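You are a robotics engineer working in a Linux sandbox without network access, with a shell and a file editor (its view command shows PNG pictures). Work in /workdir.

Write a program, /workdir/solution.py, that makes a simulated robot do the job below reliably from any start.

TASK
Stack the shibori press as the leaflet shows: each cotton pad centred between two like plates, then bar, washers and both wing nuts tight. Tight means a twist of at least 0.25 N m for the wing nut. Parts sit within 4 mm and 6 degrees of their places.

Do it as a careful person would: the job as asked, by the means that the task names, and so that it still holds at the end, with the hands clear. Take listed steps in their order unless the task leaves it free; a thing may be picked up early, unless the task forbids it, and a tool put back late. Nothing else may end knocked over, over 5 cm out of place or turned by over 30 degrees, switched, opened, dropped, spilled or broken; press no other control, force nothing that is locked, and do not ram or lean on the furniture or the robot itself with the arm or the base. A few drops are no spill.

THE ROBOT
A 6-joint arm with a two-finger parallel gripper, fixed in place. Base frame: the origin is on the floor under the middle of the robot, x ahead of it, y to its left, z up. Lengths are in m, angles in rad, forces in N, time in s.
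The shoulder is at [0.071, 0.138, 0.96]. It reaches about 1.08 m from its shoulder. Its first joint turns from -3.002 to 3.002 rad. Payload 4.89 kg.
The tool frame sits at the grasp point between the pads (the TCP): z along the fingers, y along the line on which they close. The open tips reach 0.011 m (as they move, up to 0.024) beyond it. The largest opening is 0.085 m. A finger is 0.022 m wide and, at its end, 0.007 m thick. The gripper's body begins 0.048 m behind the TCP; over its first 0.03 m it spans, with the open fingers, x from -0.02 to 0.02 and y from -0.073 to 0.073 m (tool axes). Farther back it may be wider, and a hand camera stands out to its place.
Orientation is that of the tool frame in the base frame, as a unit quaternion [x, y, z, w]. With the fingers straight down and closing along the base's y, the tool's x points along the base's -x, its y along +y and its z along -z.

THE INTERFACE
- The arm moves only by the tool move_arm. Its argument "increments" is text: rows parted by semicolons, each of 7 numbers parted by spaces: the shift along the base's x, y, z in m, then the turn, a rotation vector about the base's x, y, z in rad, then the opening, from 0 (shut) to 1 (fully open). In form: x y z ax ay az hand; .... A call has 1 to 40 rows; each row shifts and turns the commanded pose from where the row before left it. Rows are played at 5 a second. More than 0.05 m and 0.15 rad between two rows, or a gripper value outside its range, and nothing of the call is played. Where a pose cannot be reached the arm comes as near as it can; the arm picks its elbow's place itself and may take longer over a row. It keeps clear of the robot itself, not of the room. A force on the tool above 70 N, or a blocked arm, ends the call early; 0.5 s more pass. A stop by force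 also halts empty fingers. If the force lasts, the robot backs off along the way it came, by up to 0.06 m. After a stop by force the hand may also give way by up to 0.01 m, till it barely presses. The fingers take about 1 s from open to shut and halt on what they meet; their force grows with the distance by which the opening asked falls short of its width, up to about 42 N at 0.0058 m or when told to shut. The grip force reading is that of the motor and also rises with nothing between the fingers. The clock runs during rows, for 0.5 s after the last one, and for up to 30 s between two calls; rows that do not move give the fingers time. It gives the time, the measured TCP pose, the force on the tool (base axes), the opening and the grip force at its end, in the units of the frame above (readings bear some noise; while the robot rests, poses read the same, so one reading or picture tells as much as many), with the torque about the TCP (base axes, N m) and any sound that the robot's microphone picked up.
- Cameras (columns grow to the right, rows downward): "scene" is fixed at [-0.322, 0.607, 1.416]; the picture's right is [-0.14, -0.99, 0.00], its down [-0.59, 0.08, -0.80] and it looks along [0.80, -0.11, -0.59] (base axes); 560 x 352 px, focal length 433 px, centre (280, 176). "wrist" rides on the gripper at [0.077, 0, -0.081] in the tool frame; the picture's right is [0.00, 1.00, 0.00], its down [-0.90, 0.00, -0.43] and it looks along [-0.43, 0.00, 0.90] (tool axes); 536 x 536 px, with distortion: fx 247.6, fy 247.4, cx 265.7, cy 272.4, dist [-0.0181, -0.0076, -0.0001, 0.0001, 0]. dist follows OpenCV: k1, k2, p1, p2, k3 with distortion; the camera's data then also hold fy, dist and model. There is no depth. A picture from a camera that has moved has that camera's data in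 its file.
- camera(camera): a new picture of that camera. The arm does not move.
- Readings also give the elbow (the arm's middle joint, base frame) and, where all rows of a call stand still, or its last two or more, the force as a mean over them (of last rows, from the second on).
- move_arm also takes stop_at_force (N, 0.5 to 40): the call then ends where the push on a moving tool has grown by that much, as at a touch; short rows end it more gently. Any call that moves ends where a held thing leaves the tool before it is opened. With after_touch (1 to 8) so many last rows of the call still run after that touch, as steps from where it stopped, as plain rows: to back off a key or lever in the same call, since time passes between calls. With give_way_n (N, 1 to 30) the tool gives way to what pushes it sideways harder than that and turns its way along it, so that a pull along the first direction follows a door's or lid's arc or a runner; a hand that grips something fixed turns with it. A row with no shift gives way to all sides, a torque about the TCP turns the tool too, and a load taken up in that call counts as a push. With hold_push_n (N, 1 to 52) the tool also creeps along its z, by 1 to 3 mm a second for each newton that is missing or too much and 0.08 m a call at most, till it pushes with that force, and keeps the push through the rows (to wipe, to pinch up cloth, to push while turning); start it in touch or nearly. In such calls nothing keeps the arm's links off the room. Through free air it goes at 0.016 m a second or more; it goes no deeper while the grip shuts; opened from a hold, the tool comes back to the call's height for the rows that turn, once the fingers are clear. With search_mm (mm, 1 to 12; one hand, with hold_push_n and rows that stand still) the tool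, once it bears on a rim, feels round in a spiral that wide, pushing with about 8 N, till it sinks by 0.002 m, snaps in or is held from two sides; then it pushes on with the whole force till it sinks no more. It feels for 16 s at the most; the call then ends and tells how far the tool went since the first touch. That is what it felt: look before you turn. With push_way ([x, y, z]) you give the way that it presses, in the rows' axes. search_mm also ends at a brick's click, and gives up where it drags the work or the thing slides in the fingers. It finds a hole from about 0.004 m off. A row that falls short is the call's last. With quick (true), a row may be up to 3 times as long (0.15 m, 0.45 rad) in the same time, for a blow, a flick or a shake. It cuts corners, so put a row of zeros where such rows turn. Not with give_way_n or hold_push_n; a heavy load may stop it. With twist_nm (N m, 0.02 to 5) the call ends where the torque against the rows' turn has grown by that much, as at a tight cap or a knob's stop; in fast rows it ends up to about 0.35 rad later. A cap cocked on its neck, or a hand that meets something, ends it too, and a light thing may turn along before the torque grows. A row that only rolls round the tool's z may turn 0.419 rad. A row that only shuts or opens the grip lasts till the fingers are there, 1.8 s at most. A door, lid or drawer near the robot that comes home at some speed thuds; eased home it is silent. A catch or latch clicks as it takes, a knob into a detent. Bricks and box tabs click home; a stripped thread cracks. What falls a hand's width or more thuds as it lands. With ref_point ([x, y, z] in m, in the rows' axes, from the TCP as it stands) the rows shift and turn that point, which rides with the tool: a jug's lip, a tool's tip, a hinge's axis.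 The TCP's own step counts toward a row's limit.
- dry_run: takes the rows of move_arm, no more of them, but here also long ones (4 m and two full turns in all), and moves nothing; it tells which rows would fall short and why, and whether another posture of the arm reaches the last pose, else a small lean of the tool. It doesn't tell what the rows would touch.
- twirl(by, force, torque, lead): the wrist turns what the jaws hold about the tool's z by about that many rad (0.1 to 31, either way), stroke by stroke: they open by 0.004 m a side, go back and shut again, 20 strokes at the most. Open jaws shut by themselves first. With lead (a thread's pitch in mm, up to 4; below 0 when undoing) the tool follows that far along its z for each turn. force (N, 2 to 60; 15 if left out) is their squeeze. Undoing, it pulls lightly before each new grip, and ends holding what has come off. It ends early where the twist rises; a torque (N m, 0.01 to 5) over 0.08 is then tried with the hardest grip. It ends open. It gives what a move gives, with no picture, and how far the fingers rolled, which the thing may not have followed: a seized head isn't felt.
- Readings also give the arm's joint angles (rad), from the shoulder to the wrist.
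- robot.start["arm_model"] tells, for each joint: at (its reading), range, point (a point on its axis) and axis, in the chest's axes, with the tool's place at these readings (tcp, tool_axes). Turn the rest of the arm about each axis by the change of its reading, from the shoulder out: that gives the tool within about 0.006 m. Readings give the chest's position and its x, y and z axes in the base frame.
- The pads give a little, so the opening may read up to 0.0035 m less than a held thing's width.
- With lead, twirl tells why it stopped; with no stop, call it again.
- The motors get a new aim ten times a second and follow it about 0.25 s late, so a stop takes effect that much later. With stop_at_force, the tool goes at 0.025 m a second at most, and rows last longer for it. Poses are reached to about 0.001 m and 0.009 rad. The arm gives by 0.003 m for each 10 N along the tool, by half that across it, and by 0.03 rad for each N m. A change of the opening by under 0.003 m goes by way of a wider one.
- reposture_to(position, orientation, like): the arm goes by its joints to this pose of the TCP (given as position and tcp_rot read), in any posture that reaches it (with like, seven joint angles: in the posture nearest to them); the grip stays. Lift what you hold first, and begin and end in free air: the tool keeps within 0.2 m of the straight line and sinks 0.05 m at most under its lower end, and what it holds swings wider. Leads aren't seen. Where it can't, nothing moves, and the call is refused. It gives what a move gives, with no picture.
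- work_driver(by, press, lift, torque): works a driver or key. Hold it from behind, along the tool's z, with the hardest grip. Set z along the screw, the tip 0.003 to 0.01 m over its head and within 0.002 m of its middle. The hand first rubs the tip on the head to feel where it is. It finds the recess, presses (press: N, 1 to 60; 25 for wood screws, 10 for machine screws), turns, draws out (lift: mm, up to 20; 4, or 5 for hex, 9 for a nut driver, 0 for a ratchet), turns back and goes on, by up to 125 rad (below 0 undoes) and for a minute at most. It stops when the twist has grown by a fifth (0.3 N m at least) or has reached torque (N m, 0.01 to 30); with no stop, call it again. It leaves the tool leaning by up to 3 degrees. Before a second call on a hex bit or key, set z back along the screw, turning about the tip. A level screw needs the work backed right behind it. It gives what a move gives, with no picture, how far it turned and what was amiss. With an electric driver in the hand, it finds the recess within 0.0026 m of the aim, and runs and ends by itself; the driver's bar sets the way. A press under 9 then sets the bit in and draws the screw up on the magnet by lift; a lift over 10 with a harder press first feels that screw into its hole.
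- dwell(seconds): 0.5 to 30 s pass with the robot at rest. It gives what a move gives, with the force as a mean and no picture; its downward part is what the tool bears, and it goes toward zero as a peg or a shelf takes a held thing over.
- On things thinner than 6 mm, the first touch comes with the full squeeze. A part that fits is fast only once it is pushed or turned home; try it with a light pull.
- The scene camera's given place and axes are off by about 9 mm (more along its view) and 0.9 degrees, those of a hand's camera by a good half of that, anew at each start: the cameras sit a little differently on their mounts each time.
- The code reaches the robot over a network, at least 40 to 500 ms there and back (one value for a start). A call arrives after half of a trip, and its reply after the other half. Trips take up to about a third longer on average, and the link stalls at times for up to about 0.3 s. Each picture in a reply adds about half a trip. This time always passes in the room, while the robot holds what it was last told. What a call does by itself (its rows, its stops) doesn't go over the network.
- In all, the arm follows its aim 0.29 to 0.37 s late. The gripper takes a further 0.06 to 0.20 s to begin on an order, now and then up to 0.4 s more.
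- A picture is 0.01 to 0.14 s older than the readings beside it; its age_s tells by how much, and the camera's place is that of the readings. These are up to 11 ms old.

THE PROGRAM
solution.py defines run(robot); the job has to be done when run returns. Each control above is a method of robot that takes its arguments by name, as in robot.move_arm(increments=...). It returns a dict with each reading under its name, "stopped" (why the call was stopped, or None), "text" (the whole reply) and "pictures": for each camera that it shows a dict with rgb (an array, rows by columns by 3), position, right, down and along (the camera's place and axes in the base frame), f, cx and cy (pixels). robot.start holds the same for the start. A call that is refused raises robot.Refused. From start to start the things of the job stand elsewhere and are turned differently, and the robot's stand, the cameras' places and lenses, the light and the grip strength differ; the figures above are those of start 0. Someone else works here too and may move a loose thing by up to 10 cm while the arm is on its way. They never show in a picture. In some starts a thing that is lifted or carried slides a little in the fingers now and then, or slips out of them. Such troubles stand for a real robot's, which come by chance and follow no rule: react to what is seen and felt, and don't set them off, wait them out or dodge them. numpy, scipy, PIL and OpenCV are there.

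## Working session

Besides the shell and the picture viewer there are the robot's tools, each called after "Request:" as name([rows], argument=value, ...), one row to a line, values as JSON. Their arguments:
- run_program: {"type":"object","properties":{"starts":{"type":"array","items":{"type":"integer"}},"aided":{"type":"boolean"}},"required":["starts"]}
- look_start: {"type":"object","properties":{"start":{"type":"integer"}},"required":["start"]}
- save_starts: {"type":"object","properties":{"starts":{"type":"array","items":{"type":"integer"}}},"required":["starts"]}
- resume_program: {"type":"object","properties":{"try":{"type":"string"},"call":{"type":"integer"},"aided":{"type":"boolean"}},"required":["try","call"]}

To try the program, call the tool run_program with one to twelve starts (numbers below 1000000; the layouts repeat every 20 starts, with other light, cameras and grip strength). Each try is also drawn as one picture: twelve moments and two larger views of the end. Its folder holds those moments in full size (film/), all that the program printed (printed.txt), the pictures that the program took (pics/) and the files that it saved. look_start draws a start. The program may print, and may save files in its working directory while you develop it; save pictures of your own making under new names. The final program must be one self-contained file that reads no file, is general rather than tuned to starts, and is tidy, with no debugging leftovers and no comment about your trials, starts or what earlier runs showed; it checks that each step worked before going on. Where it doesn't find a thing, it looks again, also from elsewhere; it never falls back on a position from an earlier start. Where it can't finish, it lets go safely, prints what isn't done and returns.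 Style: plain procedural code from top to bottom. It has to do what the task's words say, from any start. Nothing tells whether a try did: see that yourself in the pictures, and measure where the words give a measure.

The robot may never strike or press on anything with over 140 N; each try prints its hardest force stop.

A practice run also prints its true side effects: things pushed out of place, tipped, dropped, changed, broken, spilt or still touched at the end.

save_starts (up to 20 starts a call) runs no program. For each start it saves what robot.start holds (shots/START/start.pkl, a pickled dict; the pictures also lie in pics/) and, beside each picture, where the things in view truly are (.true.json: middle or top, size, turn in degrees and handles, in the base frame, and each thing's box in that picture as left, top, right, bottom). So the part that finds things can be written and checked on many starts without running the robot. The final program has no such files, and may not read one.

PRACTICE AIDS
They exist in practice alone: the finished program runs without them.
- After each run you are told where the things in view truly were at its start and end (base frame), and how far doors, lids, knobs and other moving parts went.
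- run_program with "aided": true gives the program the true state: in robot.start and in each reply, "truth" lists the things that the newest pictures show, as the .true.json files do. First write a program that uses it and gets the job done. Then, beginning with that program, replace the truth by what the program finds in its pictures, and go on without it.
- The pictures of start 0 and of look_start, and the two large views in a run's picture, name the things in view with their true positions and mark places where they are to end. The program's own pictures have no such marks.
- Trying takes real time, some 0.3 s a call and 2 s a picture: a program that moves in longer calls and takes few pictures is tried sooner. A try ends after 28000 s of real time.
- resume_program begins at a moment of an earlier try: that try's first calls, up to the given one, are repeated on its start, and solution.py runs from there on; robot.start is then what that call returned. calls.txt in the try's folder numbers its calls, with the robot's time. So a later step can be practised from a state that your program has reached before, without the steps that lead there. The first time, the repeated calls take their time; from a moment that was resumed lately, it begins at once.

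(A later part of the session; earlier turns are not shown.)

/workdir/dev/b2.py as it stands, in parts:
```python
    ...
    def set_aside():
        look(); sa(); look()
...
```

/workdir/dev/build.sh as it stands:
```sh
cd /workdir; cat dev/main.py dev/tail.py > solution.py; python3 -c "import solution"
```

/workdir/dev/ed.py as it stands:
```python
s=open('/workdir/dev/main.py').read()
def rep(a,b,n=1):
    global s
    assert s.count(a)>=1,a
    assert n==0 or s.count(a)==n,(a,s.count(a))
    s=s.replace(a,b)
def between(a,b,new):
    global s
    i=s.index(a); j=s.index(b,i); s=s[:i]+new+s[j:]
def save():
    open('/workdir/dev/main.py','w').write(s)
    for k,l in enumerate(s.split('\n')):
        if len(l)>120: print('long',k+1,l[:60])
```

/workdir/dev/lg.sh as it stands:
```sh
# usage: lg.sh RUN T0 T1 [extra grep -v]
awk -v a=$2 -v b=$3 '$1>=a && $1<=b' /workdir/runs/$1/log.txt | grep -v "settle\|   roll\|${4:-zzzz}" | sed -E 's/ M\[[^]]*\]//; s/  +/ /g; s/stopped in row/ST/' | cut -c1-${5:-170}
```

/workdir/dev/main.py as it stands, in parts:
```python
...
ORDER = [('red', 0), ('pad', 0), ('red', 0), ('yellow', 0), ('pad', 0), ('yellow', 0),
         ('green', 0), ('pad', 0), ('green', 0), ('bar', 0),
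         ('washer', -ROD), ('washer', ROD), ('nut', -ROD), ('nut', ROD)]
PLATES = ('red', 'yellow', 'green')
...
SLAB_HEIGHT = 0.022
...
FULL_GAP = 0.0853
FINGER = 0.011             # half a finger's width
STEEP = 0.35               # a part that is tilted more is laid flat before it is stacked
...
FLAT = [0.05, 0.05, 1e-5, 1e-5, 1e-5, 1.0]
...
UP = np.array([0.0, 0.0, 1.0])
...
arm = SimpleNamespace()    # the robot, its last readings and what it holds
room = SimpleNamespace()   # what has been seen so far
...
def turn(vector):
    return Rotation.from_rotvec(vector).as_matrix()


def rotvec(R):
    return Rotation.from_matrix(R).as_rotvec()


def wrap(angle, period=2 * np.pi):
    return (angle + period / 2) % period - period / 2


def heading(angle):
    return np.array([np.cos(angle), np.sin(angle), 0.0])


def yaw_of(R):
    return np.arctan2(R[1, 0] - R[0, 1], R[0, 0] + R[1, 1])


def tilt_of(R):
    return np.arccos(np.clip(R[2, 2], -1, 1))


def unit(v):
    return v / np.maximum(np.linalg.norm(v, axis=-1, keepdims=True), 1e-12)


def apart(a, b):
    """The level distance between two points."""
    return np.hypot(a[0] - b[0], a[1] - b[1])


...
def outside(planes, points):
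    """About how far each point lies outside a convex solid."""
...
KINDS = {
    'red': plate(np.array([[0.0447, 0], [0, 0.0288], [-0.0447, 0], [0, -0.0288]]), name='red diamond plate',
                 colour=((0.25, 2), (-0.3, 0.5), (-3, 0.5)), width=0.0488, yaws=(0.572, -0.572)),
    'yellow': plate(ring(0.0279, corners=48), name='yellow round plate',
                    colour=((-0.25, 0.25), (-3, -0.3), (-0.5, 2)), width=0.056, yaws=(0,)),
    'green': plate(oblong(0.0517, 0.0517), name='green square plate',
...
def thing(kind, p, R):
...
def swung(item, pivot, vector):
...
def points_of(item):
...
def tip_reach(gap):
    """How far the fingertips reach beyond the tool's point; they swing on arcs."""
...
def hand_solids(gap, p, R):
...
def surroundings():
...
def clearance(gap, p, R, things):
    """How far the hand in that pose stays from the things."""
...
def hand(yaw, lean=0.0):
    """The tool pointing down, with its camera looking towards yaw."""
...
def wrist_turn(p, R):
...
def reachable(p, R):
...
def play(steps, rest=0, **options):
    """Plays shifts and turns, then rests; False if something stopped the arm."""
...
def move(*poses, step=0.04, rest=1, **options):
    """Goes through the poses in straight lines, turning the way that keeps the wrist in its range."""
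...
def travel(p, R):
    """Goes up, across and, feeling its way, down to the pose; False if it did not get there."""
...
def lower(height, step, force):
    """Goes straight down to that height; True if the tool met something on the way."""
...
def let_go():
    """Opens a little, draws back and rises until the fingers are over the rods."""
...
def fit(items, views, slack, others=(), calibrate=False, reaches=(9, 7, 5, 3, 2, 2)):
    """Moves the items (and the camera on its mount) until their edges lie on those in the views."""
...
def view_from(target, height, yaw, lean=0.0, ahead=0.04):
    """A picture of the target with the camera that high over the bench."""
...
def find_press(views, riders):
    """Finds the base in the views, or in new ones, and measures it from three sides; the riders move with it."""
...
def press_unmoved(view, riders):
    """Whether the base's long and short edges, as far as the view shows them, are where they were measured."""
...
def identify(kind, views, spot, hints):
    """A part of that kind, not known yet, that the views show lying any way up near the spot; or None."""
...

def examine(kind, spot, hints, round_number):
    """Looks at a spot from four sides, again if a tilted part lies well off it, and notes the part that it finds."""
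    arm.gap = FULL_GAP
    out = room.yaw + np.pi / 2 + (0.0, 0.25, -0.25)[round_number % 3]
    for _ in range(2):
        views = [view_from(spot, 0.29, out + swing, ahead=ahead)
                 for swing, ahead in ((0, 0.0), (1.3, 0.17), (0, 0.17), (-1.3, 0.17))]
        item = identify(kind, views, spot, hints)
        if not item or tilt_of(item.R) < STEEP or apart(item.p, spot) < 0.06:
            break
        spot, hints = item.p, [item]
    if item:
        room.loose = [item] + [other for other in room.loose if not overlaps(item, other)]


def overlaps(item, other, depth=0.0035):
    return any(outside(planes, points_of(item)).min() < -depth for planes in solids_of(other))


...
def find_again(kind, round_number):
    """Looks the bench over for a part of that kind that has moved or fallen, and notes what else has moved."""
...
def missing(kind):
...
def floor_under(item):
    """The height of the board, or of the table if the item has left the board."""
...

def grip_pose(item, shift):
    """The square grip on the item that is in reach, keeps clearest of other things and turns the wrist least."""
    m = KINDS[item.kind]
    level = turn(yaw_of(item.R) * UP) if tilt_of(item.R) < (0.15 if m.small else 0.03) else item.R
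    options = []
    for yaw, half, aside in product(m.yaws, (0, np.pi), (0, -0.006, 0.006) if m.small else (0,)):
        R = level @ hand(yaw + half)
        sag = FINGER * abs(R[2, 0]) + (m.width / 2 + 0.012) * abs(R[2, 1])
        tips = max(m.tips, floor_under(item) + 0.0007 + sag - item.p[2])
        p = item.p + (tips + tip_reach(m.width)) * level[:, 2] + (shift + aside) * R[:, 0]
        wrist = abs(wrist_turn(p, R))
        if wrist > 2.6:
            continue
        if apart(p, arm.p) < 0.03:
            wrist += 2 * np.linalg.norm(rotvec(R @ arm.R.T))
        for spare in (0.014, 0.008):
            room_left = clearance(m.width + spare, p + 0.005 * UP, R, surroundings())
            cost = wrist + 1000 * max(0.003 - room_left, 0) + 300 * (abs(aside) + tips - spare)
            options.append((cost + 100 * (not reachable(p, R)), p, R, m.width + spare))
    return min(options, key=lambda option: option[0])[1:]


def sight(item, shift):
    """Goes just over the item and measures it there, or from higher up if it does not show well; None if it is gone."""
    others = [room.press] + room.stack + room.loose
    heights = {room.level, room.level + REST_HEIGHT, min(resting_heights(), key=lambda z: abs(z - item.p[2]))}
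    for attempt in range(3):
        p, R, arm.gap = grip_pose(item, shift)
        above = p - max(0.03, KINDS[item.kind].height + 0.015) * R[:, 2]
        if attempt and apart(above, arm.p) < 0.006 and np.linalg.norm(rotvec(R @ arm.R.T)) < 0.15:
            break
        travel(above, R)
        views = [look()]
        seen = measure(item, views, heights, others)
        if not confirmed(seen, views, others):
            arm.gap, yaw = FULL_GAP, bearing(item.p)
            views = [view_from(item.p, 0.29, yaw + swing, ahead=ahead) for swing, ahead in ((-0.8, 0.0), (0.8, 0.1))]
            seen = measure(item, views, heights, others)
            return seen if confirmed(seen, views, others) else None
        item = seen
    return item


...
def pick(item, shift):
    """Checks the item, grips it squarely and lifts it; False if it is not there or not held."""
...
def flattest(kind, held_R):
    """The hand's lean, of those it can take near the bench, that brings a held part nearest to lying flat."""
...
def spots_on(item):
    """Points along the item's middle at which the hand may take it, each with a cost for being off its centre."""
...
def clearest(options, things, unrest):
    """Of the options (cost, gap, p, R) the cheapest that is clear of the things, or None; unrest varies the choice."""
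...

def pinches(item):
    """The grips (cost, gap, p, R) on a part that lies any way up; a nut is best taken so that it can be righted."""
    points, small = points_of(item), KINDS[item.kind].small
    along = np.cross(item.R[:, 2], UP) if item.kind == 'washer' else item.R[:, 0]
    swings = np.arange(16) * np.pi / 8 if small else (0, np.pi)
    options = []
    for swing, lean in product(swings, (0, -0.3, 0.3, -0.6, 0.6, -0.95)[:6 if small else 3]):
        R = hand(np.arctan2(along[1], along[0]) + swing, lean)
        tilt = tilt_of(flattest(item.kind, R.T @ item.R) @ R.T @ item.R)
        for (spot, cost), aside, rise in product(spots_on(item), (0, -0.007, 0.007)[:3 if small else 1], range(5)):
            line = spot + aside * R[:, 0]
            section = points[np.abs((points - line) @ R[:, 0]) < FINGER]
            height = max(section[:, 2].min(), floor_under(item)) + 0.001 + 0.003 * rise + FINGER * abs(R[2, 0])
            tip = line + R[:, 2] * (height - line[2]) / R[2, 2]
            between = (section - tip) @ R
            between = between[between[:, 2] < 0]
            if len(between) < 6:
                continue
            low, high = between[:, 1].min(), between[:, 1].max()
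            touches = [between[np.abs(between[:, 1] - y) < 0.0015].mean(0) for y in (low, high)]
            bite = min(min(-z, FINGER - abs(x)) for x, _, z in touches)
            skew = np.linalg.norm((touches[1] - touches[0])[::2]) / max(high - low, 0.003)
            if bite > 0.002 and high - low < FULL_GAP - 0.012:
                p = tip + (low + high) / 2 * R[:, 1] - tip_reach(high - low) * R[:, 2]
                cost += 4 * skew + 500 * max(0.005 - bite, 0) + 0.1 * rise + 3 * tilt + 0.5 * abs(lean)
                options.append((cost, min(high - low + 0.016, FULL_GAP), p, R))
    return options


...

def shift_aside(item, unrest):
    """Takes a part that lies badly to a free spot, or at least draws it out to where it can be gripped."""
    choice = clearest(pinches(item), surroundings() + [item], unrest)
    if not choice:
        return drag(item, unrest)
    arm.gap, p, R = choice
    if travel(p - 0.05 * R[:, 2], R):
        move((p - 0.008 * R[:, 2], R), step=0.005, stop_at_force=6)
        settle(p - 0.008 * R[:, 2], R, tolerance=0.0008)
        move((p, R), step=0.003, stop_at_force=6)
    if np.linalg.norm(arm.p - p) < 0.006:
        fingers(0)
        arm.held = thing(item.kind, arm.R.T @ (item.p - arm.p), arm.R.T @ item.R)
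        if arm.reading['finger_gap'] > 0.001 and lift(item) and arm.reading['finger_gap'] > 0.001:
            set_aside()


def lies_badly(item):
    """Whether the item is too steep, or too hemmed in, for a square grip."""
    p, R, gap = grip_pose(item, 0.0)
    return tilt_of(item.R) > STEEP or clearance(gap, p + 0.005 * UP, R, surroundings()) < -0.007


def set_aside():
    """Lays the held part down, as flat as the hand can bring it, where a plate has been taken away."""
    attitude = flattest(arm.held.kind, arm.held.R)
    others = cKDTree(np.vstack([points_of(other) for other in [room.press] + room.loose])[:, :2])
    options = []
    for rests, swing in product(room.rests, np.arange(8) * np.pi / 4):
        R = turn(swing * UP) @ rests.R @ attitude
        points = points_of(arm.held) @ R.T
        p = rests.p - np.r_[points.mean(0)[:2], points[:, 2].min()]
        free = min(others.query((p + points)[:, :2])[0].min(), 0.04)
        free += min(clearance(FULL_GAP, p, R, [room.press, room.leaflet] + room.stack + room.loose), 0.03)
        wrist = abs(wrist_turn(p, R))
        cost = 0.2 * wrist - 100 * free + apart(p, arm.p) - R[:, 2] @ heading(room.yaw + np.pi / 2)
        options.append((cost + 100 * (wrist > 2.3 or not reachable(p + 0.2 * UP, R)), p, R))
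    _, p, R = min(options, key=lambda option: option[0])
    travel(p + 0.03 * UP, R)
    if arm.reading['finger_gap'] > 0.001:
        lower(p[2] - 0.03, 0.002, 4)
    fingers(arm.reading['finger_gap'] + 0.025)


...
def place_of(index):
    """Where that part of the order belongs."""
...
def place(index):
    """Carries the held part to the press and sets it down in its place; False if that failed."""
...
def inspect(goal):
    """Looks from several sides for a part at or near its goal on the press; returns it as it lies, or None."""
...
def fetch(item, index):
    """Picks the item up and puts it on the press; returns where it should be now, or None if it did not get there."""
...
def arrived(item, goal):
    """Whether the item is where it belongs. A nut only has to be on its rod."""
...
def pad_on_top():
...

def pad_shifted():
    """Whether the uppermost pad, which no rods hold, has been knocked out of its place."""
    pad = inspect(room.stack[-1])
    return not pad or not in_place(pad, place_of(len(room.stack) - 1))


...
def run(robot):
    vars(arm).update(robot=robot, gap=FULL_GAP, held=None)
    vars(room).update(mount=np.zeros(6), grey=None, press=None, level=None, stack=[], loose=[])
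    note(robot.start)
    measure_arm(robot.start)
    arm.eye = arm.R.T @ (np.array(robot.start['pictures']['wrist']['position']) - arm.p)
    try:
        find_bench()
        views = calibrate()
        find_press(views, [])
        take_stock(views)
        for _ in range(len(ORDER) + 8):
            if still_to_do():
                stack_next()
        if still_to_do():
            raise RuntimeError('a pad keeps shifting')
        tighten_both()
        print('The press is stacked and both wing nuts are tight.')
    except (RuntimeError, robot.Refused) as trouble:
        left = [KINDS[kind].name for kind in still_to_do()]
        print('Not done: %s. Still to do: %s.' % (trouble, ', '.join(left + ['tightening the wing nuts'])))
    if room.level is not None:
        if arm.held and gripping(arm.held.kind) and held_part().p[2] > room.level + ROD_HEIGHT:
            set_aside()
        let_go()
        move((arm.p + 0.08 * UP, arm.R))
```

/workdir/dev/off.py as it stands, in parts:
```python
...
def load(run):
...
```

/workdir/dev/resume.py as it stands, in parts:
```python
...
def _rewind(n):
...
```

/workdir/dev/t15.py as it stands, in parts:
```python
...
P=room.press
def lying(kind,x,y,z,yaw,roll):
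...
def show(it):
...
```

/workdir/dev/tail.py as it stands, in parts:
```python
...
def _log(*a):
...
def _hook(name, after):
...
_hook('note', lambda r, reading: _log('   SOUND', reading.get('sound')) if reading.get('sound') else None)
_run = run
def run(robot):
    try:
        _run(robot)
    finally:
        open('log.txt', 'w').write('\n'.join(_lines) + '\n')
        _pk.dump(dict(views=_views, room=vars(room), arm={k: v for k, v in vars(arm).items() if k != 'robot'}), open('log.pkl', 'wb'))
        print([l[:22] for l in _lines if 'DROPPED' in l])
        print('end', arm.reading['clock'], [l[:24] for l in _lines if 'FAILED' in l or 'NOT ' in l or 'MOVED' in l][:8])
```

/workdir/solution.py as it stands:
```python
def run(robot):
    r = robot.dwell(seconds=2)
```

View /workdir/dev/a.png

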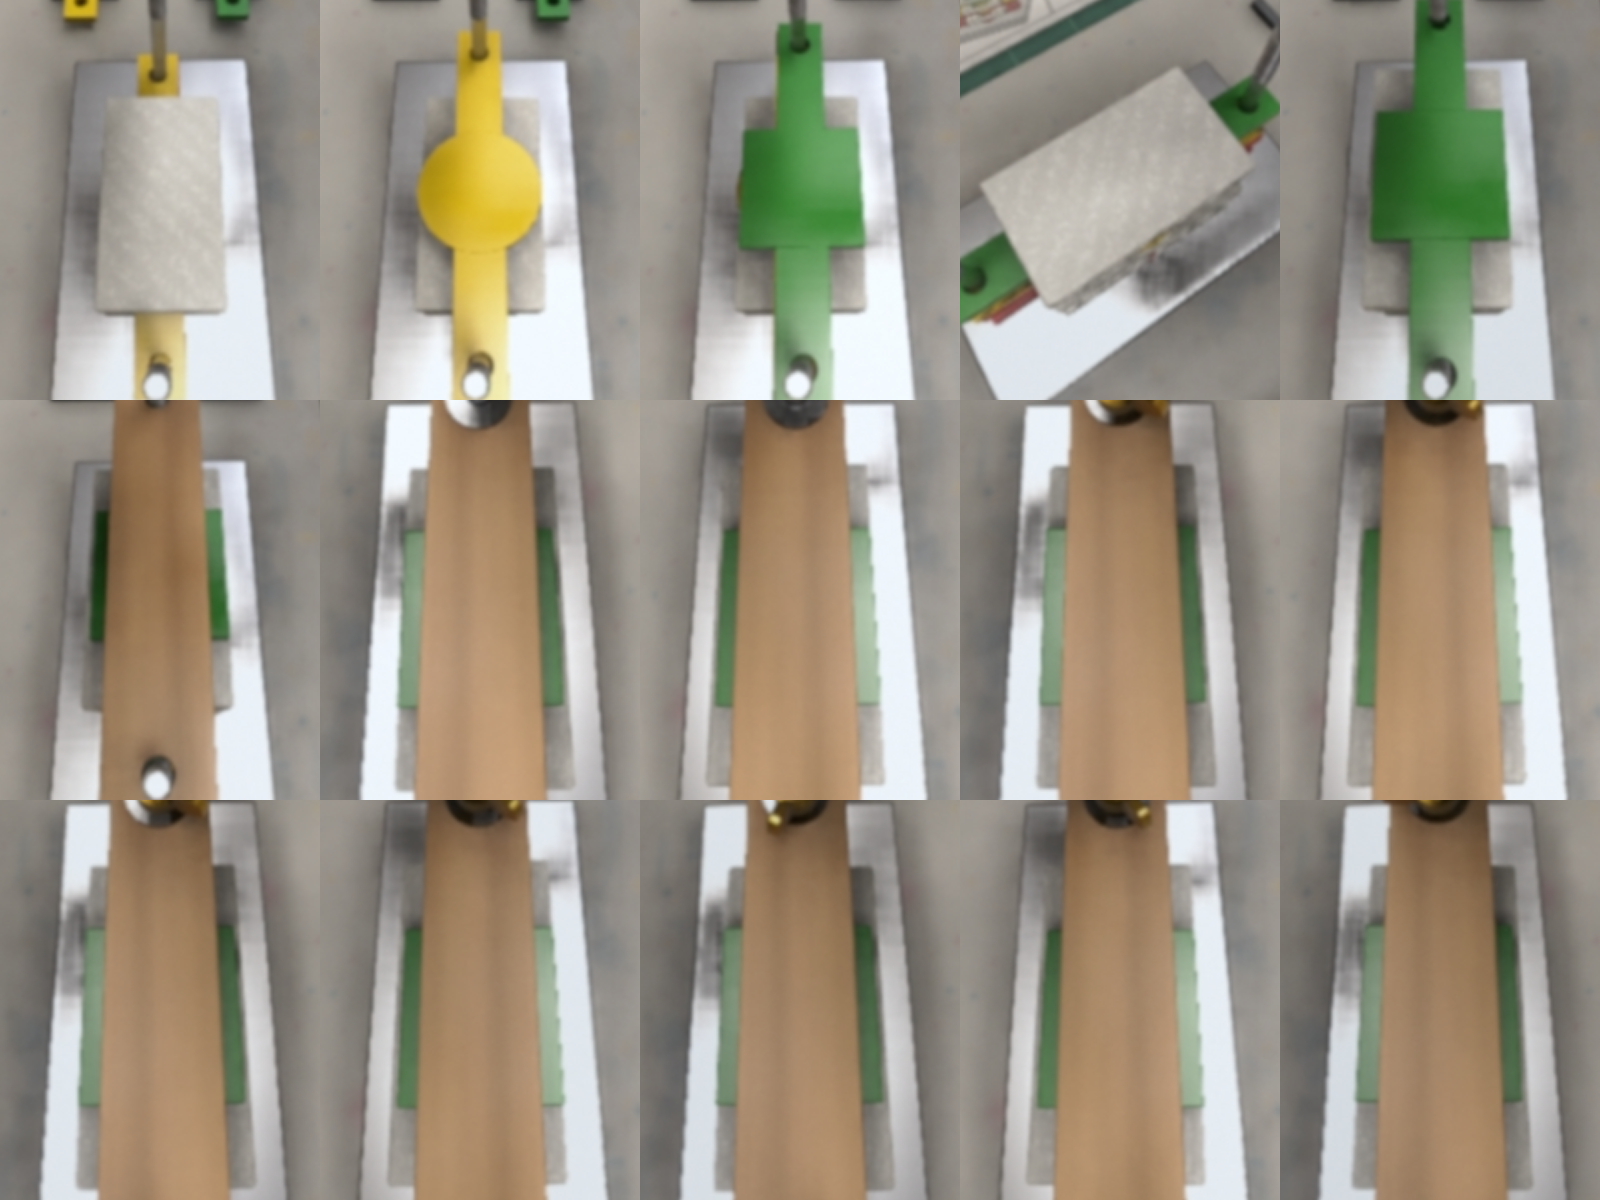

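```bash
cd /workdir/dev && cat > t23.py <<'E'
from off import *
import glob,os
for f in sorted(glob.glob('/workdir/runs/014_*/log.pkl')+glob.glob('/workdir/runs/020_*/log.pkl')):
    run=f.split('/')[-2]
    V,L=load(run); del V
    stock=[l for l in L if 'STOCK' in l][0]
    items=[thing(k,np.array([a,b,c],float)/1e3,turn(np.radians(float(y))*UP)) for k,a,b,c,y in re.findall(r'(\w+)\((\S+) (\S+) (\S+) y(\S+)',stock)]
    room.rests=[thing('rests',[*i.p[:2],room.level],i.R) for i in items if i.kind in PLATES]; room.leaflet=thing('leaflet',room.centre,turn(room.yaw*UP))
    items.sort(key=lambda i: apart(i.p,room.press.p)); room.loose=items; room.stack=[]; out=[]
    arm.p=np.array([0,0,2.])
    for i,(k,_) in enumerate(ORDER):
        it=[x for x in room.loose if x.kind==k]
        if not it: break
        it=it[0]; room.loose=[x for x in room.loose if x is not it]
        p,R,g=grip_pose(it,0.02 if i==1 else 0)
        cs=[(clearance(g,p+0.002*UP,R,[o])*1e3,o.kind,o) for o in surroundings()]
        c=min(cs,key=lambda c:c[0])
        if c[0]<8:
            pts=points_of(c[2]); per=[outside(pl,pts).min()*1e3 for pl in hand_solids(g,p+0.002*UP,R)]
            print(run,i,k,'gap%.0f'%(g*1e3),'%.1f'%c[0],c[1],np.array(per), (it.p-room.press.p)@room.press.R*1e3)
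        room.stack.append(place_of(i))
E
python3 t23.py
```

```text
014_start20 1 pad gap70 6.2 yellow [127.1  85.1  90.1  62.1  87.2   6.2  88.2  22.5] [349.4 -18.8   0.4]
014_start28 9 bar gap50 -3.7 pad [43.6 49.1 47.3 -3.4 88.3 38.5 54.1 -1.4] [ -7.1 -93.9   0.5]
014_start29 9 bar gap50 0.7 pad [43.3 55.1 52.5  1.  93.5 38.9 58.7  2.5] [ 26.8 -99.3   0.2]
```

```bash
cd /workdir/dev && cat > e4.py <<'E'
from ed import *
between("def grip_pose(item, shift):","def sight(",'''def grip_pose(item, shift):
    """The square grip on the item that is in reach, keeps clearest of other things and turns the wrist least."""
    m = KINDS[item.kind]
    level = turn(yaw_of(item.R) * UP) if tilt_of(item.R) < (0.15 if m.small else 0.03) else item.R
    dodges = ((0, 0), (-0.006, 0), (0.006, 0)) if m.small else ((0, 0), (0, -0.1), (0, 0.1))
    options = []
    for yaw, half, (aside, lean) in product(m.yaws, (0, np.pi), dodges):
        R = level @ hand(yaw + half) @ turn([lean, 0, 0])
        sag = FINGER * abs(R[2, 0]) + (m.width / 2 + 0.012) * abs(R[2, 1])
        tips = max(m.tips, floor_under(item) + 0.0007 + sag - item.p[2])
        p = item.p + tips * level[:, 2] - tip_reach(m.width) * R[:, 2] + (shift + aside) * R[:, 0]
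        wrist = abs(wrist_turn(p, R))
        if wrist > 2.6:
            continue
        if apart(p, arm.p) < 0.03:
            wrist += 2 * np.linalg.norm(rotvec(R @ arm.R.T))
        for spare in (0.014, 0.008):
            room_left = clearance(m.width + spare, p + 0.002 * UP, R, surroundings())
            cost = wrist + 1000 * max(0.003 - room_left, 0) + 300 * (abs(aside) + tips - spare) + 12 * abs(lean)
            options.append((cost + 100 * (not reachable(p, R)), p, R, m.width + spare))
    return min(options, key=lambda option: option[0])[1:]


''')
rep("clearance(gap, p + 0.005 * UP, R, surroundings()) < -0.007","clearance(gap, p + 0.002 * UP, R, surroundings()) < -0.001")
between("def pinches(item):","def shift_aside(",'''def pinch(item, line, R):
    """The grips (cost, gap, p, R), at several depths, whose fingers go down along that line in that attitude."""
    section = (points_of(item) - line) @ R
    section = section[np.abs(section[:, 0]) < FINGER]
    left, right = section[:, 1].min(), section[:, 1].max()
    sag = FINGER * abs(R[2, 0]) + ((right - left) / 2 + 0.017) * abs(R[2, 1]) - (left + right) / 2 * R[2, 1]
    deepest = min(section[:, 2].max() - 0.001, (floor_under(item) + 0.001 + sag - line[2]) / R[2, 2])
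    for rise in range(5):
        between = section - [0, 0, deepest - 0.003 * rise]
        between = between[between[:, 2] < 0]
        if len(between) < 6:
            return
        low, high = between[:, 1].min(), between[:, 1].max()
        touches = [between[np.abs(between[:, 1] - y) < 0.0015].mean(0) for y in (low, high)]
        bite = min(min(-z, FINGER - abs(x)) for x, _, z in touches)
        skew = np.linalg.norm((touches[1] - touches[0])[::2]) / max(high - low, 0.003)
        if bite > 0.002 and high - low < FULL_GAP - 0.012:
            p = line + R @ [0, (low + high) / 2, deepest - 0.003 * rise - tip_reach(high - low)]
            yield 4 * skew + 500 * max(0.005 - bite, 0) + 0.1 * rise, min(high - low + 0.016, FULL_GAP), p, R


def pinches(item):
    """The grips (cost, gap, p, R) on a part that lies any way up; those that let it be laid flat cost less."""
    along = np.cross(item.R[:, 2], UP) if item.kind == 'washer' else item.R[:, 0]
    if KINDS[item.kind].small:
        attitudes, asides = product(np.arange(16) * np.pi / 8, (0, -0.3, 0.3, -0.6, 0.6, -0.95), [0]), (0, -0.007, 0.007)
    else:
        attitudes, asides = product((0, np.pi), (0, -0.3, 0.3), (0, -0.2, 0.2, -0.4, 0.4, -0.6, 0.6)), (0,)
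    options = []
    for swing, lean, side in attitudes:
        R = hand(np.arctan2(along[1], along[0]) + swing, lean) @ turn([side, 0, 0])
        effort = 3 * tilt_of(flattest(item.kind, R.T @ item.R) @ R.T @ item.R) + 0.5 * abs(lean) + abs(side)
        for (spot, off_centre), aside in product(spots_on(item), asides):
            options += [(effort + off_centre + cost, *grip) for cost, *grip in pinch(item, spot + aside * R[:, 0], R)]
    return options


def way_out(item):
    """The shortest level shift that takes a part past the other things to where it can be gripped squarely."""
    ways = [heading(yaw_of(item.R) + angle) for angle in np.arange(8) * np.pi / 4]
    for length in np.arange(0.02, 0.19, 0.02):
        ways = [way for way in ways if not any(overlaps(thing(item.kind, item.p + length * way, item.R), other)
                                               for other in surroundings())]
        for way in ways:
            flat = thing(item.kind, np.r_[(item.p + length * way)[:2], room.level], turn(yaw_of(item.R) * UP))
            if not lies_badly(flat):
                return (length + 0.008) * way
    return 0.04 * unit((item.p - room.press.p) * [1, 1, 0])


def drag(item, unrest):
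    """Presses the shut fingertips on a part that is too hemmed in to be gripped, and draws it out."""
    points, shift, options = points_of(item), way_out(item), []
    for (spot, cost), swing, lean in product(spots_on(item), np.arange(8) * np.pi / 4, (0, -0.3, 0.3, -0.6, 0.6)):
        R = hand(yaw_of(item.R) + swing, lean)
        top = points[np.linalg.norm((points - spot)[:, :2], axis=1) < 0.03, 2].max()
        p = np.r_[spot[:2], top] - tip_reach(0) * R[:, 2] - FINGER * np.sign(lean) * R[:, 0]
        options.append((cost + abs(lean), 0, p, R))
    passed = [thing(other.kind, other.p - s * shift, other.R) for other in surroundings() for s in (0, 0.3, 0.6, 1)]
    choice = clearest(options, passed, unrest) or clearest(options, surroundings(), unrest)
    if choice:
        arm.gap, p, R = choice
        if travel(p + 0.015 * UP, R) and lower(p[2] - 0.025, 0.002, 4):
            count = int(np.ceil(np.linalg.norm(shift) / 0.012))
            for step in [np.zeros(3)] + [shift / count] * count:
                pushed = play([np.r_[step / 3, 0, 0, 0]] * 3, hold_push_n=6, push_way=[0, 0, -1])
                if not pushed or np.hypot(*arm.reading['contact_force'][:2]) > 11:
                    break
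        move((arm.p + 0.02 * UP, arm.R), step=0.005)


''')
rep("""    attitude = flattest(arm.held.kind, arm.held.R)
""","""    attitude = flattest(arm.held.kind, arm.held.R)
    attitude = turn(-yaw_of(attitude @ arm.held.R) * UP) @ attitude
""")
rep("product(room.rests, np.arange(8) * np.pi / 4):","product(room.rests, np.arange(0, 8, 1 if KINDS[arm.held.kind].small else 4) * np.pi / 4):")
between("def examine(kind, spot","def overlaps(",'''def views_around(spot, round_number):
    """Pictures of a spot from above and from three sides, a little different in each round."""
    arm.gap = FULL_GAP
    out = room.yaw + np.pi / 2 + (0.0, 0.25, -0.25)[round_number % 3]
    return [view_from(spot, 0.29, out + swing, ahead=ahead)
            for swing, ahead in ((0, 0.0), (1.3, 0.17), (0, 0.17), (-1.3, 0.17))]


def examine(kind, spot, hints, round_number):
    """Looks around a spot, again if a tilted part lies well off it, and notes the part that it finds."""
    for _ in range(2):
        item = identify(kind, views_around(spot, round_number), spot, hints)
        if not item or tilt_of(item.R) < STEEP or apart(item.p, spot) < 0.06:
            break
        spot, hints = item.p, [item]
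    if item:
        room.loose = [item] + [other for other in room.loose if not overlaps(item, other)]


''')
between("def pad_shifted():","def run(robot):",'''def pad_in_place(index, views):
    """Whether a pad in the stack, which no rods hold, still lies where it belongs."""
    goal = place_of(index)
    others = [room.press] + room.stack[:index] + room.stack[index + 1:]
    guesses = [swung(goal, goal.p + goal.R @ [x, y, 0], angle * UP)
               for x, y, angle in [(0, 0, 0), *product((-0.03, 0.03), (-0.03, 0.03), (-0.1, 0.1))]]
    for guess in guesses:
        fit([guess], views, FLAT, others, reaches=(5, 3, 2, 2))
    pad = max(guesses, key=lambda item: item.support)
    return pad.support > 0.33 and apart(pad.p, goal.p) < 0.0033 and abs(wrap(yaw_of(pad.R) - yaw_of(goal.R))) < 0.08


def take_off():
    """Takes the uppermost part off the press and lays it aside."""
    item = room.stack.pop()
    for attempt in range(4):
        if pick(item, 0.0):
            set_aside()
        let_go()
        spot = arm.p
        if not inspect(place_of(len(room.stack)), item.kind):
            return examine(item.kind, spot, [], attempt)
    raise RuntimeError('the %s could not be taken off again' % KINDS[item.kind].name)


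def check_pads():
    """Looks at the stacked pads from the sides, and unstacks down to one that twice shows out of its place."""
    suspects = [index for index, item in enumerate(room.stack) if item.kind == 'pad']
    for round_number in range(2):
        if suspects:
            views = views_around(room.press.p, round_number)
            if not press_unmoved(views[0], room.stack):
                find_press(views, room.stack)
            suspects = [index for index in suspects if not pad_in_place(index, views)]
    if suspects:
        while len(room.stack) > suspects[0] + 1:
            take_off()
        examine('pad', room.press.p, [room.stack.pop()], 0)
    return not suspects


def stack_next():
    """Gets the next part into its place, finding it anew whenever it has moved or slipped."""
    index = len(room.stack)
    kind, tried = ORDER[index][0], []
    for attempt in range(12):
        if missing(kind):
            find_again(kind, attempt)
        item = next((item for item in room.loose if item.kind == kind), None)
        if not item or missing(kind) and attempt < 3:
            continue
        on_press = apart(item.p, room.press.p) < 0.1 and item.p[2] > room.level + SLAB_HEIGHT / 2
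        if attempt and not on_press and not KINDS[kind].small and not check_pads():
            return
        room.loose = [other for other in room.loose if other is not item]
        if not arrived(item, place_of(index)):
            failures = sum(apart(item.p, spot) < 0.005 for spot in tried)
            tried.append(item.p)
            goal = None
            if lies_badly(item) or failures > 1 and not KINDS[kind].small:
                shift_aside(item, min(attempt, 5))
            elif on_press and pad_on_top():
                if pick(item, 0.0):
                    set_aside()
            else:
                goal = fetch(item, index)
            let_go()
            item = inspect(goal) if goal else None
        if item and arrived(item, place_of(index)):
            room.stack.append(item)
            if kind == 'bar':
                check_pads()
            return
        examine(kind, arm.p, [item] if item else [], attempt)
    raise RuntimeError('the %s could not be put in its place' % KINDS[kind].name)


''')
rep("for _ in range(len(ORDER) + 8):","for _ in range(3 * len(ORDER)):")
rep("if not inspect(place_of(len(room.stack)), item.kind):","if not inspect(place_of(len(room.stack))):")
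save()
E
python3 e4.py; sed -i "s/_hook('pad_shifted'.*/_hook('check_pads', lambda r: _log('check_pads', r, len(room.stack)))\n_hook('pad_in_place', lambda r, i, v: _log('  pad_in_place', i, r))\n_hook('take_off', lambda r: _log('take_off', len(room.stack)))\n_hook('way_out', lambda r, i: _log('  way_out', r * 1e3))/" tail.py; python3 t23.py; cat t15.py; cat b2.py
```

```text
long 1088         attitudes, asides = product(np.arange(16) * np.pi / 
014_start20 1 pad gap70 6.2 yellow [127.1  85.1  90.1  62.1  87.2   6.2  88.2  22.5] [349.4 -18.8   0.4]
014_start28 9 bar gap50 3.8 base [50.9 78.2 73.9 34.3 60.   3.8 68.2 25.2] [ -7.1 -93.9   0.5]
014_start29 9 bar gap50 7.8 base [54.5 89.4 77.3 30.8 60.8  7.8 69.3 24. ] [ 26.8 -99.3   0.2]
from off import *
import time
V,L=load('019_start28')
room.loose=[]; full=room.stack[:12]
P=room.press
def lying(kind,x,y,z,yaw,roll):
    R=P.R@turn(yaw*UP)@turn([roll,0,0]); it=thing(kind,P.p+P.R@[x,y,0],R); it.p[2]+=room.level+z-points_of(it)[:,2].min(); return it
def show(it):
    t=time.time(); o=pinches(it); c=clearest(o,surroundings()+[it],0)
    if c:
        g,p,R=c; H=R.T@it.R
        print(T(it),len(o),'gap %.0f'%(g*1e3),'loc',R.T@(it.p-p)*1e3,'z',R[:,2]*100,'y in part',it.R.T@R[:,1]*100,'tilt after %.0f'%np.degrees(tilt_of(flattest(it.kind,H)@H)),'%.1fs'%(time.time()-t))
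    else: print(T(it),len(o),'NONE','%.1fs'%(time.time()-t))
for a in((-0.2,0,0,0,1.57),(-0.2,0,0,1.57,1.57),(-0.2,0,0,-1.57,2.11),(-0.2,0,0,3.14,2.11),(-0.2,0,0,0,2.11),(-0.122,0,0,0.3,1.57),(-0.11,0,0,1.57,-1.57),(-0.122,0,0,1.57,1.57),(0,0.068,0,0,-1.57),(0,-0.075,0,0.7,1.57),(0.03,-0.045,0.0214,0,1.57)):
    show(lying('nut',*a))
for n in (0,3,8):
  room.stack=full[:n]; print(n)
  for k,*a in(('red',0,-0.086,0,0,0),('red',0,0.086,0,0,0),('green',0.02,-0.1,0,0.3,0),('green',0,-0.04,0.0214,0,1.5),('green',0,-0.065,0,0,0.6),('pad',0,-0.085,0,0,0),('pad',0,-0.04,0.0214,0,1.57)):
    it=lying(k,*a); print(lies_badly(it),end=' '); show(it)
_DROPS={12:4}; _SEED=1; _SPAN=(0.1,0.9)
def body():
    _rewind(12)
    global run_down, set_aside
    run_down=lambda *a: None
    sa=set_aside
    def set_aside():
        look(); sa(); look()
    stack_next()
    look()
```

```bash
cd /workdir/dev && cat > e5.py <<'E'
from ed import *
rep("""        attitudes, asides = product(np.arange(16) * np.pi / 8, (0, -0.3, 0.3, -0.6, 0.6, -0.95), [0]), (0, -0.007, 0.007)
    else:
        attitudes, asides = product((0, np.pi), (0, -0.3, 0.3), (0, -0.2, 0.2, -0.4, 0.4, -0.6, 0.6)), (0,)
""","""        attitudes = product(np.arange(16) * np.pi / 8, (0, -0.3, 0.3, -0.6, 0.6, -0.95), [0])
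        asides = (0, -0.007, 0.007)
    else:
        attitudes, asides = product((0, np.pi), (0, -0.3, 0.3), (0, -0.2, 0.2, -0.4, 0.4, -0.6, 0.6)), (0,)
""")
save()
E
python3 e5.py; cat >> t15.py <<'E'
room.stack=full[:4]
for k,*a in(('pad',0,-0.078,0,0,0.66),('pad',0,0.078,0,0,-0.66),('pad',0,-0.072,0,0,1.0),('bar',0,-0.073,0,0,0),('bar',0,-0.068,0,0,0.66),('pad',0,-0.083,0,0,0)):
    it=lying(k,*a); print(lies_badly(it),end=' '); show(it); t=time.time(); print('   way',way_out(it)@P.R*1e3,'%.1f'%(time.time()-t))
E
sed -i "s/^room.loose=\[\]; full/room.loose=[]; room.rests=getattr(room,'rests',[]); room.leaflet=thing('leaflet',room.centre,turn(room.yaw*UP)); full/" t15.py; python3 t15.py; awk '$2>=700 && $2<=722 || $3>=700 && $3<=722' ../runs/020_start34/calls.txt | cut -c1-100 | head; head -3 ../runs/020_start34/calls.txt | cut -c1-150
```

```text
nut(423.6 568.9 756.0 y-47.9 t90.0 s0.00) 648 gap 54 loc [-4.9  0.  25.1] z [ 41.9  37.8 -82.5] y in part [-100.    0.   -0.] tilt after 1 0.3s
nut(423.6 568.9 756.0 y42.0 t90.0 s0.00) 648 gap 54 loc [-7.   0.  15.7] z [   0.    0. -100.] y in part [-100.    0.   -0.] tilt after 36 0.7s
nut(423.6 568.9 760.1 y-137.9 t120.9 s0.00) 250 gap 54 loc [-7.  -0.  21.6] z [ 37.9 -41.9 -82.5] y in part [-100.   -0.   -0.] tilt after 32 0.2s
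nut(423.6 568.9 760.1 y132.0 t120.9 s0.00) 250 gap 54 loc [ 7.   0.  21.6] z [-42.  -37.8 -82.5] y in part [100.   0.   0.] tilt after 52 0.3s
nut(423.6 568.9 760.1 y-47.9 t120.9 s0.00) 250 gap 54 loc [-7.   0.  21.6] z [ 41.9  37.8 -82.5] y in part [-100.   -0.   -0.] tilt after 32 0.3s
nut(475.9 511.0 756.0 y-30.7 t90.0 s0.00) 648 gap 28 loc [-15.2   0.2  33.5] z [ 54.7  13.9 -82.5] y in part [-70.7   0.1 -70.7] tilt after 45 1.2s
nut(483.9 502.1 756.0 y42.0 t90.0 s0.00) 648 gap 54 loc [ 3.5  0.  30.9] z [ 54.5 -60.4 -58.2] y in part [-100.    0.    0.] tilt after 1 0.2s
nut(475.9 511.0 756.0 y42.0 t90.0 s0.00) 648 NONE 3.5s
nut(608.1 466.1 756.0 y-47.9 t90.0 s0.00) 648 gap 54 loc [ 4.9 -0.  25.1] z [-41.9 -37.8 -82.5] y in part [-100.    0.    0.] tilt after 21 0.2s
nut(502.0 370.2 756.0 y-7.8 t90.0 s0.00) 648 gap 54 loc [-20.4   0.   25. ] z [  4.   29.3 -95.5] y in part [-100.    0.   -0.] tilt after 18 0.3s
nut(544.4 368.1 777.4 y-47.9 t90.0 s0.00) 1398 gap 54 loc [-18.5  -0.   25.9] z [ 41.9  37.8 -82.5] y in part [-100.    0.   -0.] tilt after 1 0.3s
0
True red(493.8 362.9 747.7 y-47.9 t0.0 s0.00) 100 gap 38 loc [42.   0.  28.2] z [   0.    0. -100.] y in part [  0. 100.   0.] tilt after 0 0.4s
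True red(621.5 478.1 747.7 y-47.9 t0.0 s0.00) 100 gap 38 loc [42.   0.  28.2] z [   0.    0. -100.] y in part [  0. 100.   0.] tilt after 0 0.4s
False green(496.9 338.6 747.7 y-30.7 t0.0 s0.00) 116 gap 68 loc [-30.  -0.  22.] z [   0.    0. -100.] y in part [  0. 100.   0.] tilt after 0 0.1s
True green(528.0 393.7 795.2 y-47.9 t85.9 s0.00) 1420 gap 24 loc [-0.   2.4  5.2] z [   0.    0. -100.] y in part [  0.    7.1 -99.7] tilt after 60 0.2s
True green(509.4 376.9 762.3 y-47.9 t34.4 s0.00) 968 gap 38 loc [42.   0.  26.8] z [ 41.9  37.8 -82.5] y in part [ -0. 100.   0.] tilt after 0 0.2s
True pad(494.6 363.5 748.1 y-47.9 t0.0 s0.00) 276 NONE 0.9s
True pad(528.0 393.7 797.1 y-47.9 t90.0 s0.00) 830 gap 30 loc [0.  6.8 3.4] z [   0.    0. -100.] y in part [   0.     0.1 -100. ] tilt after 64 0.2s
3
True red(493.8 362.9 747.7 y-47.9 t0.0 s0.00) 100 gap 38 loc [42.   0.  28.2] z [   0.    0. -100.] y in part [  0. 100.   0.] tilt after 0 0.6s
True red(621.5 478.1 747.7 y-47.9 t0.0 s0.00) 100 gap 38 loc [42.   0.  28.2] z [   0.    0. -100.] y in part [  0. 100.   0.] tilt after 0 0.5s
False green(496.9 338.6 747.7 y-30.7 t0.0 s0.00) 116 gap 68 loc [-30.  -0.  22.] z [   0.    0. -100.] y in part [  0. 100.   0.] tilt after 0 0.2s
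True green(528.0 393.7 795.2 y-47.9 t85.9 s0.00) 1420 gap 24 loc [42.   3.4 26.2] z [   0.    0. -100.] y in part [  0.    7.1 -99.7] tilt after 60 0.7s
True green(509.4 376.9 762.3 y-47.9 t34.4 s0.00) 968 gap 38 loc [42.   0.  26.8] z [ 41.9  37.8 -82.5] y in part [ -0. 100.   0.] tilt after 0 0.2s
True pad(494.6 363.5 748.1 y-47.9 t0.0 s0.00) 276 NONE 1.1s
True pad(528.0 393.7 797.1 y-47.9 t90.0 s0.00) 830 NONE 3.6s
8
True red(493.8 362.9 747.7 y-47.9 t0.0 s0.00) 100 NONE 0.6s
True red(621.5 478.1 747.7 y-47.9 t0.0 s0.00) 100 NONE 0.6s
False green(496.9 338.6 747.7 y-30.7 t0.0 s0.00) 116 gap 68 loc [-30.  -0.  22.] z [   0.    0. -100.] y in part [  0. 100.   0.] tilt after 0 0.1s
True green(528.0 393.7 795.2 y-47.9 t85.9 s0.00) 1420 gap 32 loc [70.   1.5 22.8] z [ 41.9  37.8 -82.5] y in part [ -0.   62.2 -78.3] tilt after 26 1.6s
True green(509.4 376.9 762.3 y-47.9 t34.4 s0.00) 968 gap 38 loc [42.   0.  26.8] z [ 41.9  37.8 -82.5] y in part [ -0. 100.   0.] tilt after 0 0.2s
True pad(494.6 363.5 748.1 y-47.9 t0.0 s0.00) 276 NONE 1.6s
True pad(528.0 393.7 797.1 y-47.9 t90.0 s0.00) 830 NONE 5.1s
True pad(499.8 368.2 765.0 y-47.9 t37.8 s0.00) 774 gap 73 loc [-0.   1.8 22.2] z [ 28.9  26.1 -92.1] y in part [ -0.   96.6 -25.7] tilt after 2 0.3s
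   way [  0. -28.   0.] 0.4
True pad(615.6 472.8 765.0 y-47.9 t37.8 s0.00) 774 gap 73 loc [ 0.  -1.8 22.2] z [-28.9 -26.1 -92.1] y in part [-0.  96.6 25.7] tilt after 2 0.3s
   way [-0. 28.  0.] 0.2
True pad(504.2 372.2 771.3 y-47.9 t57.3 s0.00) 930 gap 24 loc [ -0.  -19.   19.9] z [ 28.9  26.1 -92.1] y in part [ -0.   82.5 -56.5] tilt after 9 3.2s
   way [-33.9 -33.9   0. ] 0.6
True bar(503.5 371.6 748.1 y-47.9 t0.0 s0.00) 472 NONE 2.2s
   way [-19.8 -19.8   0. ] 0.2
True bar(507.2 374.9 759.0 y-47.9 t37.8 s0.00) 1192 gap 50 loc [-0.   3.6 28.2] z [ 28.9  26.1 -92.1] y in part [ -0.   96.6 -25.7] tilt after 2 0.8s
   way [  0. -28.   0.] 0.2
True pad(496.1 364.9 748.1 y-47.9 t0.0 s0.00) 276 NONE 1.2s
   way [-19.8 -19.8   0. ] 0.2
296 700.9 s move_arm
297 703.0 s move_arm
298 704.7 s move_arm
299 707.4 s move_arm
300 707.5 s camera
301 710.9 s move_arm
302 711.0 s camera
303 714.4 s move_arm
304 714.4 s camera
305 717.8 s move_arm
1 0.1 s camera
2 2.7 s move_arm
3 2.8 s camera
```

```bash
cd /workdir/dev && cat > b3.py <<'E'
def body():
    _rewind(8)
    room.loose=[x for x in room.loose if x.kind!='green']
    let_go()
    examine('green',arm.p,[],0)
    check_pads()
    for _ in range(12):
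        if len(room.stack)<10: stack_next()
E
cd .. && python3 dev/resume.py 020_start34 dev/b3.py && python3 -c "import solution"
```

```text
(no output)
```

Request:
resume_program(try="020_start34", call=298)

```text
start 34: the program ran to its end; ended at 1304 s after 248 calls; force stops 0; side effects: press yellow was dropped, not set down; press green was dropped, not set down; press green was dropped, not set down; picture: runs/023_start34/film.png
truly, at the start (base frame, m): press base middle [0.522, 0.362, 0.824], turned 47.0 degrees; red diamond plate middle [0.288, 0.479, 0.762], turned -45.0 degrees; pleated cotton pad middle [0.625, -0.015, 0.756], turned -135.0 degrees; red diamond plate middle [0.525, 0.094, 0.762], turned -45.0 degrees; yellow round plate middle [0.362, 0.553, 0.762], turned -45.0 degrees; pleated cotton pad middle [0.709, 0.068, 0.756], turned -135.0 degrees; yellow round plate middle [0.674, 0.242, 0.762], turned -45.0 degrees; green square plate middle [0.214, 0.405, 0.762], turned -45.0 degrees; pleated cotton pad middle [0.792, 0.152, 0.756], turned -135.0 degrees; green square plate middle [0.599, 0.168, 0.762], turned -45.0 degrees; clamp bar middle [0.366, 0.267, 0.756], turned -22.0 degrees; steel washer middle [0.108, 0.504, 0.759], turned 135.0 degrees; steel washer middle [0.157, 0.553, 0.759], turned 135.0 degrees; wing nut middle [0.21, 0.606, 0.759], turned 135.0 degrees; wing nut middle [0.276, 0.668, 0.759], turned -132.0 degrees; press board middle [0.449, 0.329, 0.751], turned -45.0 degrees
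truly, at the end (base frame, m): press base middle [0.522, 0.362, 0.824], turned 47.0 degrees; red diamond plate middle [0.523, 0.362, 0.775], turned -133.0 degrees; pleated cotton pad middle [0.522, 0.362, 0.845], turned -133.0 degrees; red diamond plate middle [0.522, 0.363, 0.797], turned 47.0 degrees; yellow round plate middle [0.522, 0.362, 0.826], turned -133.0 degrees; pleated cotton pad middle [0.522, 0.362, 0.815], turned -133.0 degrees; yellow round plate middle [0.523, 0.362, 0.805], turned 47.0 degrees; green square plate middle [0.521, 0.362, 0.856], turned -133.0 degrees; pleated cotton pad middle [0.522, 0.361, 0.786], turned -133.0 degrees; green square plate middle [0.522, 0.362, 0.834], turned 47.0 degrees; clamp bar middle [0.522, 0.362, 0.867], turned 47.0 degrees; steel washer middle [0.108, 0.504, 0.759], turned 135.0 degrees; steel washer middle [0.157, 0.553, 0.759], turned 135.0 degrees; wing nut middle [0.21, 0.606, 0.759], turned 135.0 degrees; wing nut middle [0.276, 0.668, 0.759], turned -132.0 degrees; press board middle [0.449, 0.329, 0.751], turned -45.0 degrees
[]
end 1303.4 []
```

```bash
cd /workdir; sh dev/lg.sh 023_start34 0 2000 "pic \|conf\|lower\|held\|entered" 130
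```

```text
 717.8 lumps green [(5332, array([408.4, 439. , 762.9])), (363, array([653.8, 358. , 773.3])), (280, array([502.8, 512.1, 767.3]))
 717.8 EXAMINE green [501.9 364.9 954.5] 0 green(404.9 441.4 748.6 y35.8 t0.0 s0.83) []
 746.6 pad_in_place 1 True
 746.6 pad_in_place 4 False
 746.6 pad_in_place 7 True
 762.5 pad_in_place 4 False
 780.5 pick pad(522.3 361.6 838.6 y-133.0 t0.0 s0.75) p[522.3 361.9 953.7] F[-0.1 0.2 0.2] gap56.1 [ 0.7 -0. 21.4] rot[ -0. -0. -1
 796.6 set_aside None p[600.8 167.3 779.3] F[ 0.2 -0.7 -0.1] gap81.0 
 811.8 inspect 7 None None
 825.1 lumps pad [(8502, array([599.8, 166.2, 773. ]))]
 825.1 EXAMINE pad [600.1 166.7 952.8] 16 pad(600.7 167.8 753.5 y-44.9 t5.8 s0.85) []
 825.1 take_off 7
 855.2 pick green(523.5 362.6 830.6 y-133.2 t0.0 s0.87) p[523.1 362.9 953.5] F[ 0.7 0.6 -0.5] gap52.1 [ 0. -0. 22.2] rot[ -0. -0. 
 871.4 set_aside None p[525.2 94.3 780.1] F[ 0.6 -0.5 -0.7] gap77.2 
 887.1 inspect 6 None None
 900.5 lumps green [(8684, array([524.8, 92.8, 771.6])), (45, array([475. , 52.4, 750.9])), (33, array([431.6, 95.7, 750.5]))]
 900.5 EXAMINE green [524.6 94.6 953.8] 24 green(525.8 94.2 757.6 y-45.0 t0.0 s0.83) []
 900.5 take_off 6
 938.7 pick yellow(522.1 363.1 822.6 y-132.9 t0.0 s0.90) p[522.5 362.1 953.5] F[ 0. -0.5 -0.4] gap56.2 [-0.5 -0. 21.6] rot[ 0. 0. 
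 954.6 set_aside None p[674.4 242.1 779.1] F[-0.5 0.2 -0.2] gap81.9 
 970.0 inspect 5 None None
 983.4 lumps yellow [(7926, array([674.1, 240.3, 771.2]))]
 983.4 EXAMINE yellow [673.5 241.7 954.9] 32 yellow(675.0 242.0 757.6 y-45.9 t0.0 s0.90) []
 983.4 take_off 5
1012.0 lumps pad [(168, array([522.1, 360.5, 849.9])), (38, array([520.7, 284.5, 895. ]))]
1012.0 EXAMINE pad [522.2 362.2 748.6] 36 pad(525.1 360.7 808.6 y53.7 t0.0 s0.77) ['pad(525.0 360.5 808.9 y-126.3 t0.4 s0.78)']
1012.0 check_pads False 4
1045.1 pick pad(525.1 360.7 808.6 y53.7 t0.0 s0.77) p[525.2 361. 953.1] F[ 0.2 -0.2 0. ] gap56.2 [ 0.1 0. 22.4] rot[ 0. 0. -0.]
1057.2 place 4 p[522.1 362.3 831.3] F[-0.4 0.2 2.2] gap56.2 ST 3: the force on the tool changed by as much a z-goal 0.3
1064.0 inspect 4 pad(522.3 361.7 808.6 y-133.1 t0.0 s0.83) (array([ 0.2, 0.3, -0. ]), True)
1083.0 pick yellow(675.0 242.0 757.6 y-45.9 t0.0 s0.90) p[674.9 241.6 797.8] F[-1. 0.8 -1. ] gap56.0 [ 0.3 0. 20.7] rot[0. 0. 0.]
1106.6 place 5 p[522.5 362.1 843.2] F[ 0.5 -0.7 1.3] gap56.0 ST 25: the force on the tool changed by as much z-goal -0.1
1113.6 inspect 5 yellow(522.7 361.4 822.6 y-132.8 t0.0 s0.92) (array([ 0.2, 0.8, -0. ]), True)
1134.5 pick green(525.8 94.2 757.6 y-45.0 t0.0 s0.83) p[525.7 94.2 798.5] F[-0.1 -0.5 -0.7] gap52.1 [ 0.2 -0. 21.2] rot[0. 0. 0.]
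1153.4 place 6 p[521.8 362.4 851.3] F[ 0.3 -0.2 1.8] gap52.1 ST 22: the force on the tool changed by as much z-goal -0.5
1160.2 inspect 6 green(521.8 362.0 830.6 y47.1 t0.0 s0.90) (array([ 0.4, -0.2, 0. ]), True)
1180.8 pick pad(600.7 167.8 753.5 y-44.9 t5.8 s0.85) p[600. 168.4 795.7] F[ 0.6 0.4 -0.9] gap55.8 [ 0.3 0. 22. ] rot[0. 0. 0.]
1194.4 place 7 p[523.6 363.9 860.6] F[0.2 0.6 1.5] gap55.8 ST 3: the force on the tool changed by as much a z-goal -0.1
1201.0 inspect 7 pad(523.1 363.1 838.6 y-132.9 t0.0 s0.75) (array([-1.3, 0. , 0. ]), True)
1218.5 pick green(404.9 441.4 748.6 y35.8 t0.0 s0.83) p[405. 440.9 789.6] F[-0.1 -0.4 -0.9] gap52.0 [-0.3 0. 21.6] rot[0. 0. 0.]
1238.4 place 8 p[521.3 362.1 873.3] F[0.4 0.4 1.1] gap52.0 ST 15: the force on the tool changed by as much z-goal -0.9
1245.0 inspect 8 green(521.8 362.1 852.6 y47.1 t0.0 s0.91) (array([ 0.4, -0.3, -0. ]), True)
1264.5 pick bar(366.0 266.5 748.6 y-22.3 t0.0 s0.00) p[365.8 266.6 794.2] F[-0.4 -0.7 -0.5] gap36.1 [-0.2 -0. 24.8] rot[0. 0. 0.]
1284.2 place 9 p[522.6 362.1 884.5] F[-0.4 0.3 1.5] gap36.1 ST 12: the force on the tool changed by as much z-goal 0.7
1290.8 inspect 9 bar(522.6 361.8 860.6 y-133.1 t0.0 s0.87) (array([-0. , 0.6, 0. ]), True)
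1303.4 pad_in_place 1 True
1303.4 pad_in_place 4 True
1303.4 pad_in_place 7 True
1303.4 check_pads True 10
```

```bash
cd /workdir/dev && python3 - <<'E'
s=open('tail.py').read()
s=s.replace("_run = run\n","""def _pads(views):
    out = []
    for i in (1, 4, 7):
        if i < len(room.stack):
            g = place_of(i); p = thing('pad', g.p, g.R)
            fit([p], views, FLAT, [room.press] + room.stack[:i] + room.stack[i + 1:], reaches=(5, 3, 2, 2))
            out.append('%s %.1f s%.2f' % ((g.R.T @ (p.p - g.p) * 1e3)[:2], np.degrees(wrap(yaw_of(p.R) - yaw_of(g.R))), p.support))
    return out
_hook('pad_in_place', lambda r, i, v: _log('  PADS', *_pads(v)) if i == 1 else None)
_hook('tighten_both', lambda r: _log('  PADS END', *_pads(views_around(room.press.p, 0))))
_run = run
""")
open('tail.py','w').write(s)
E
sh build.sh
```

```text
(no output)
```

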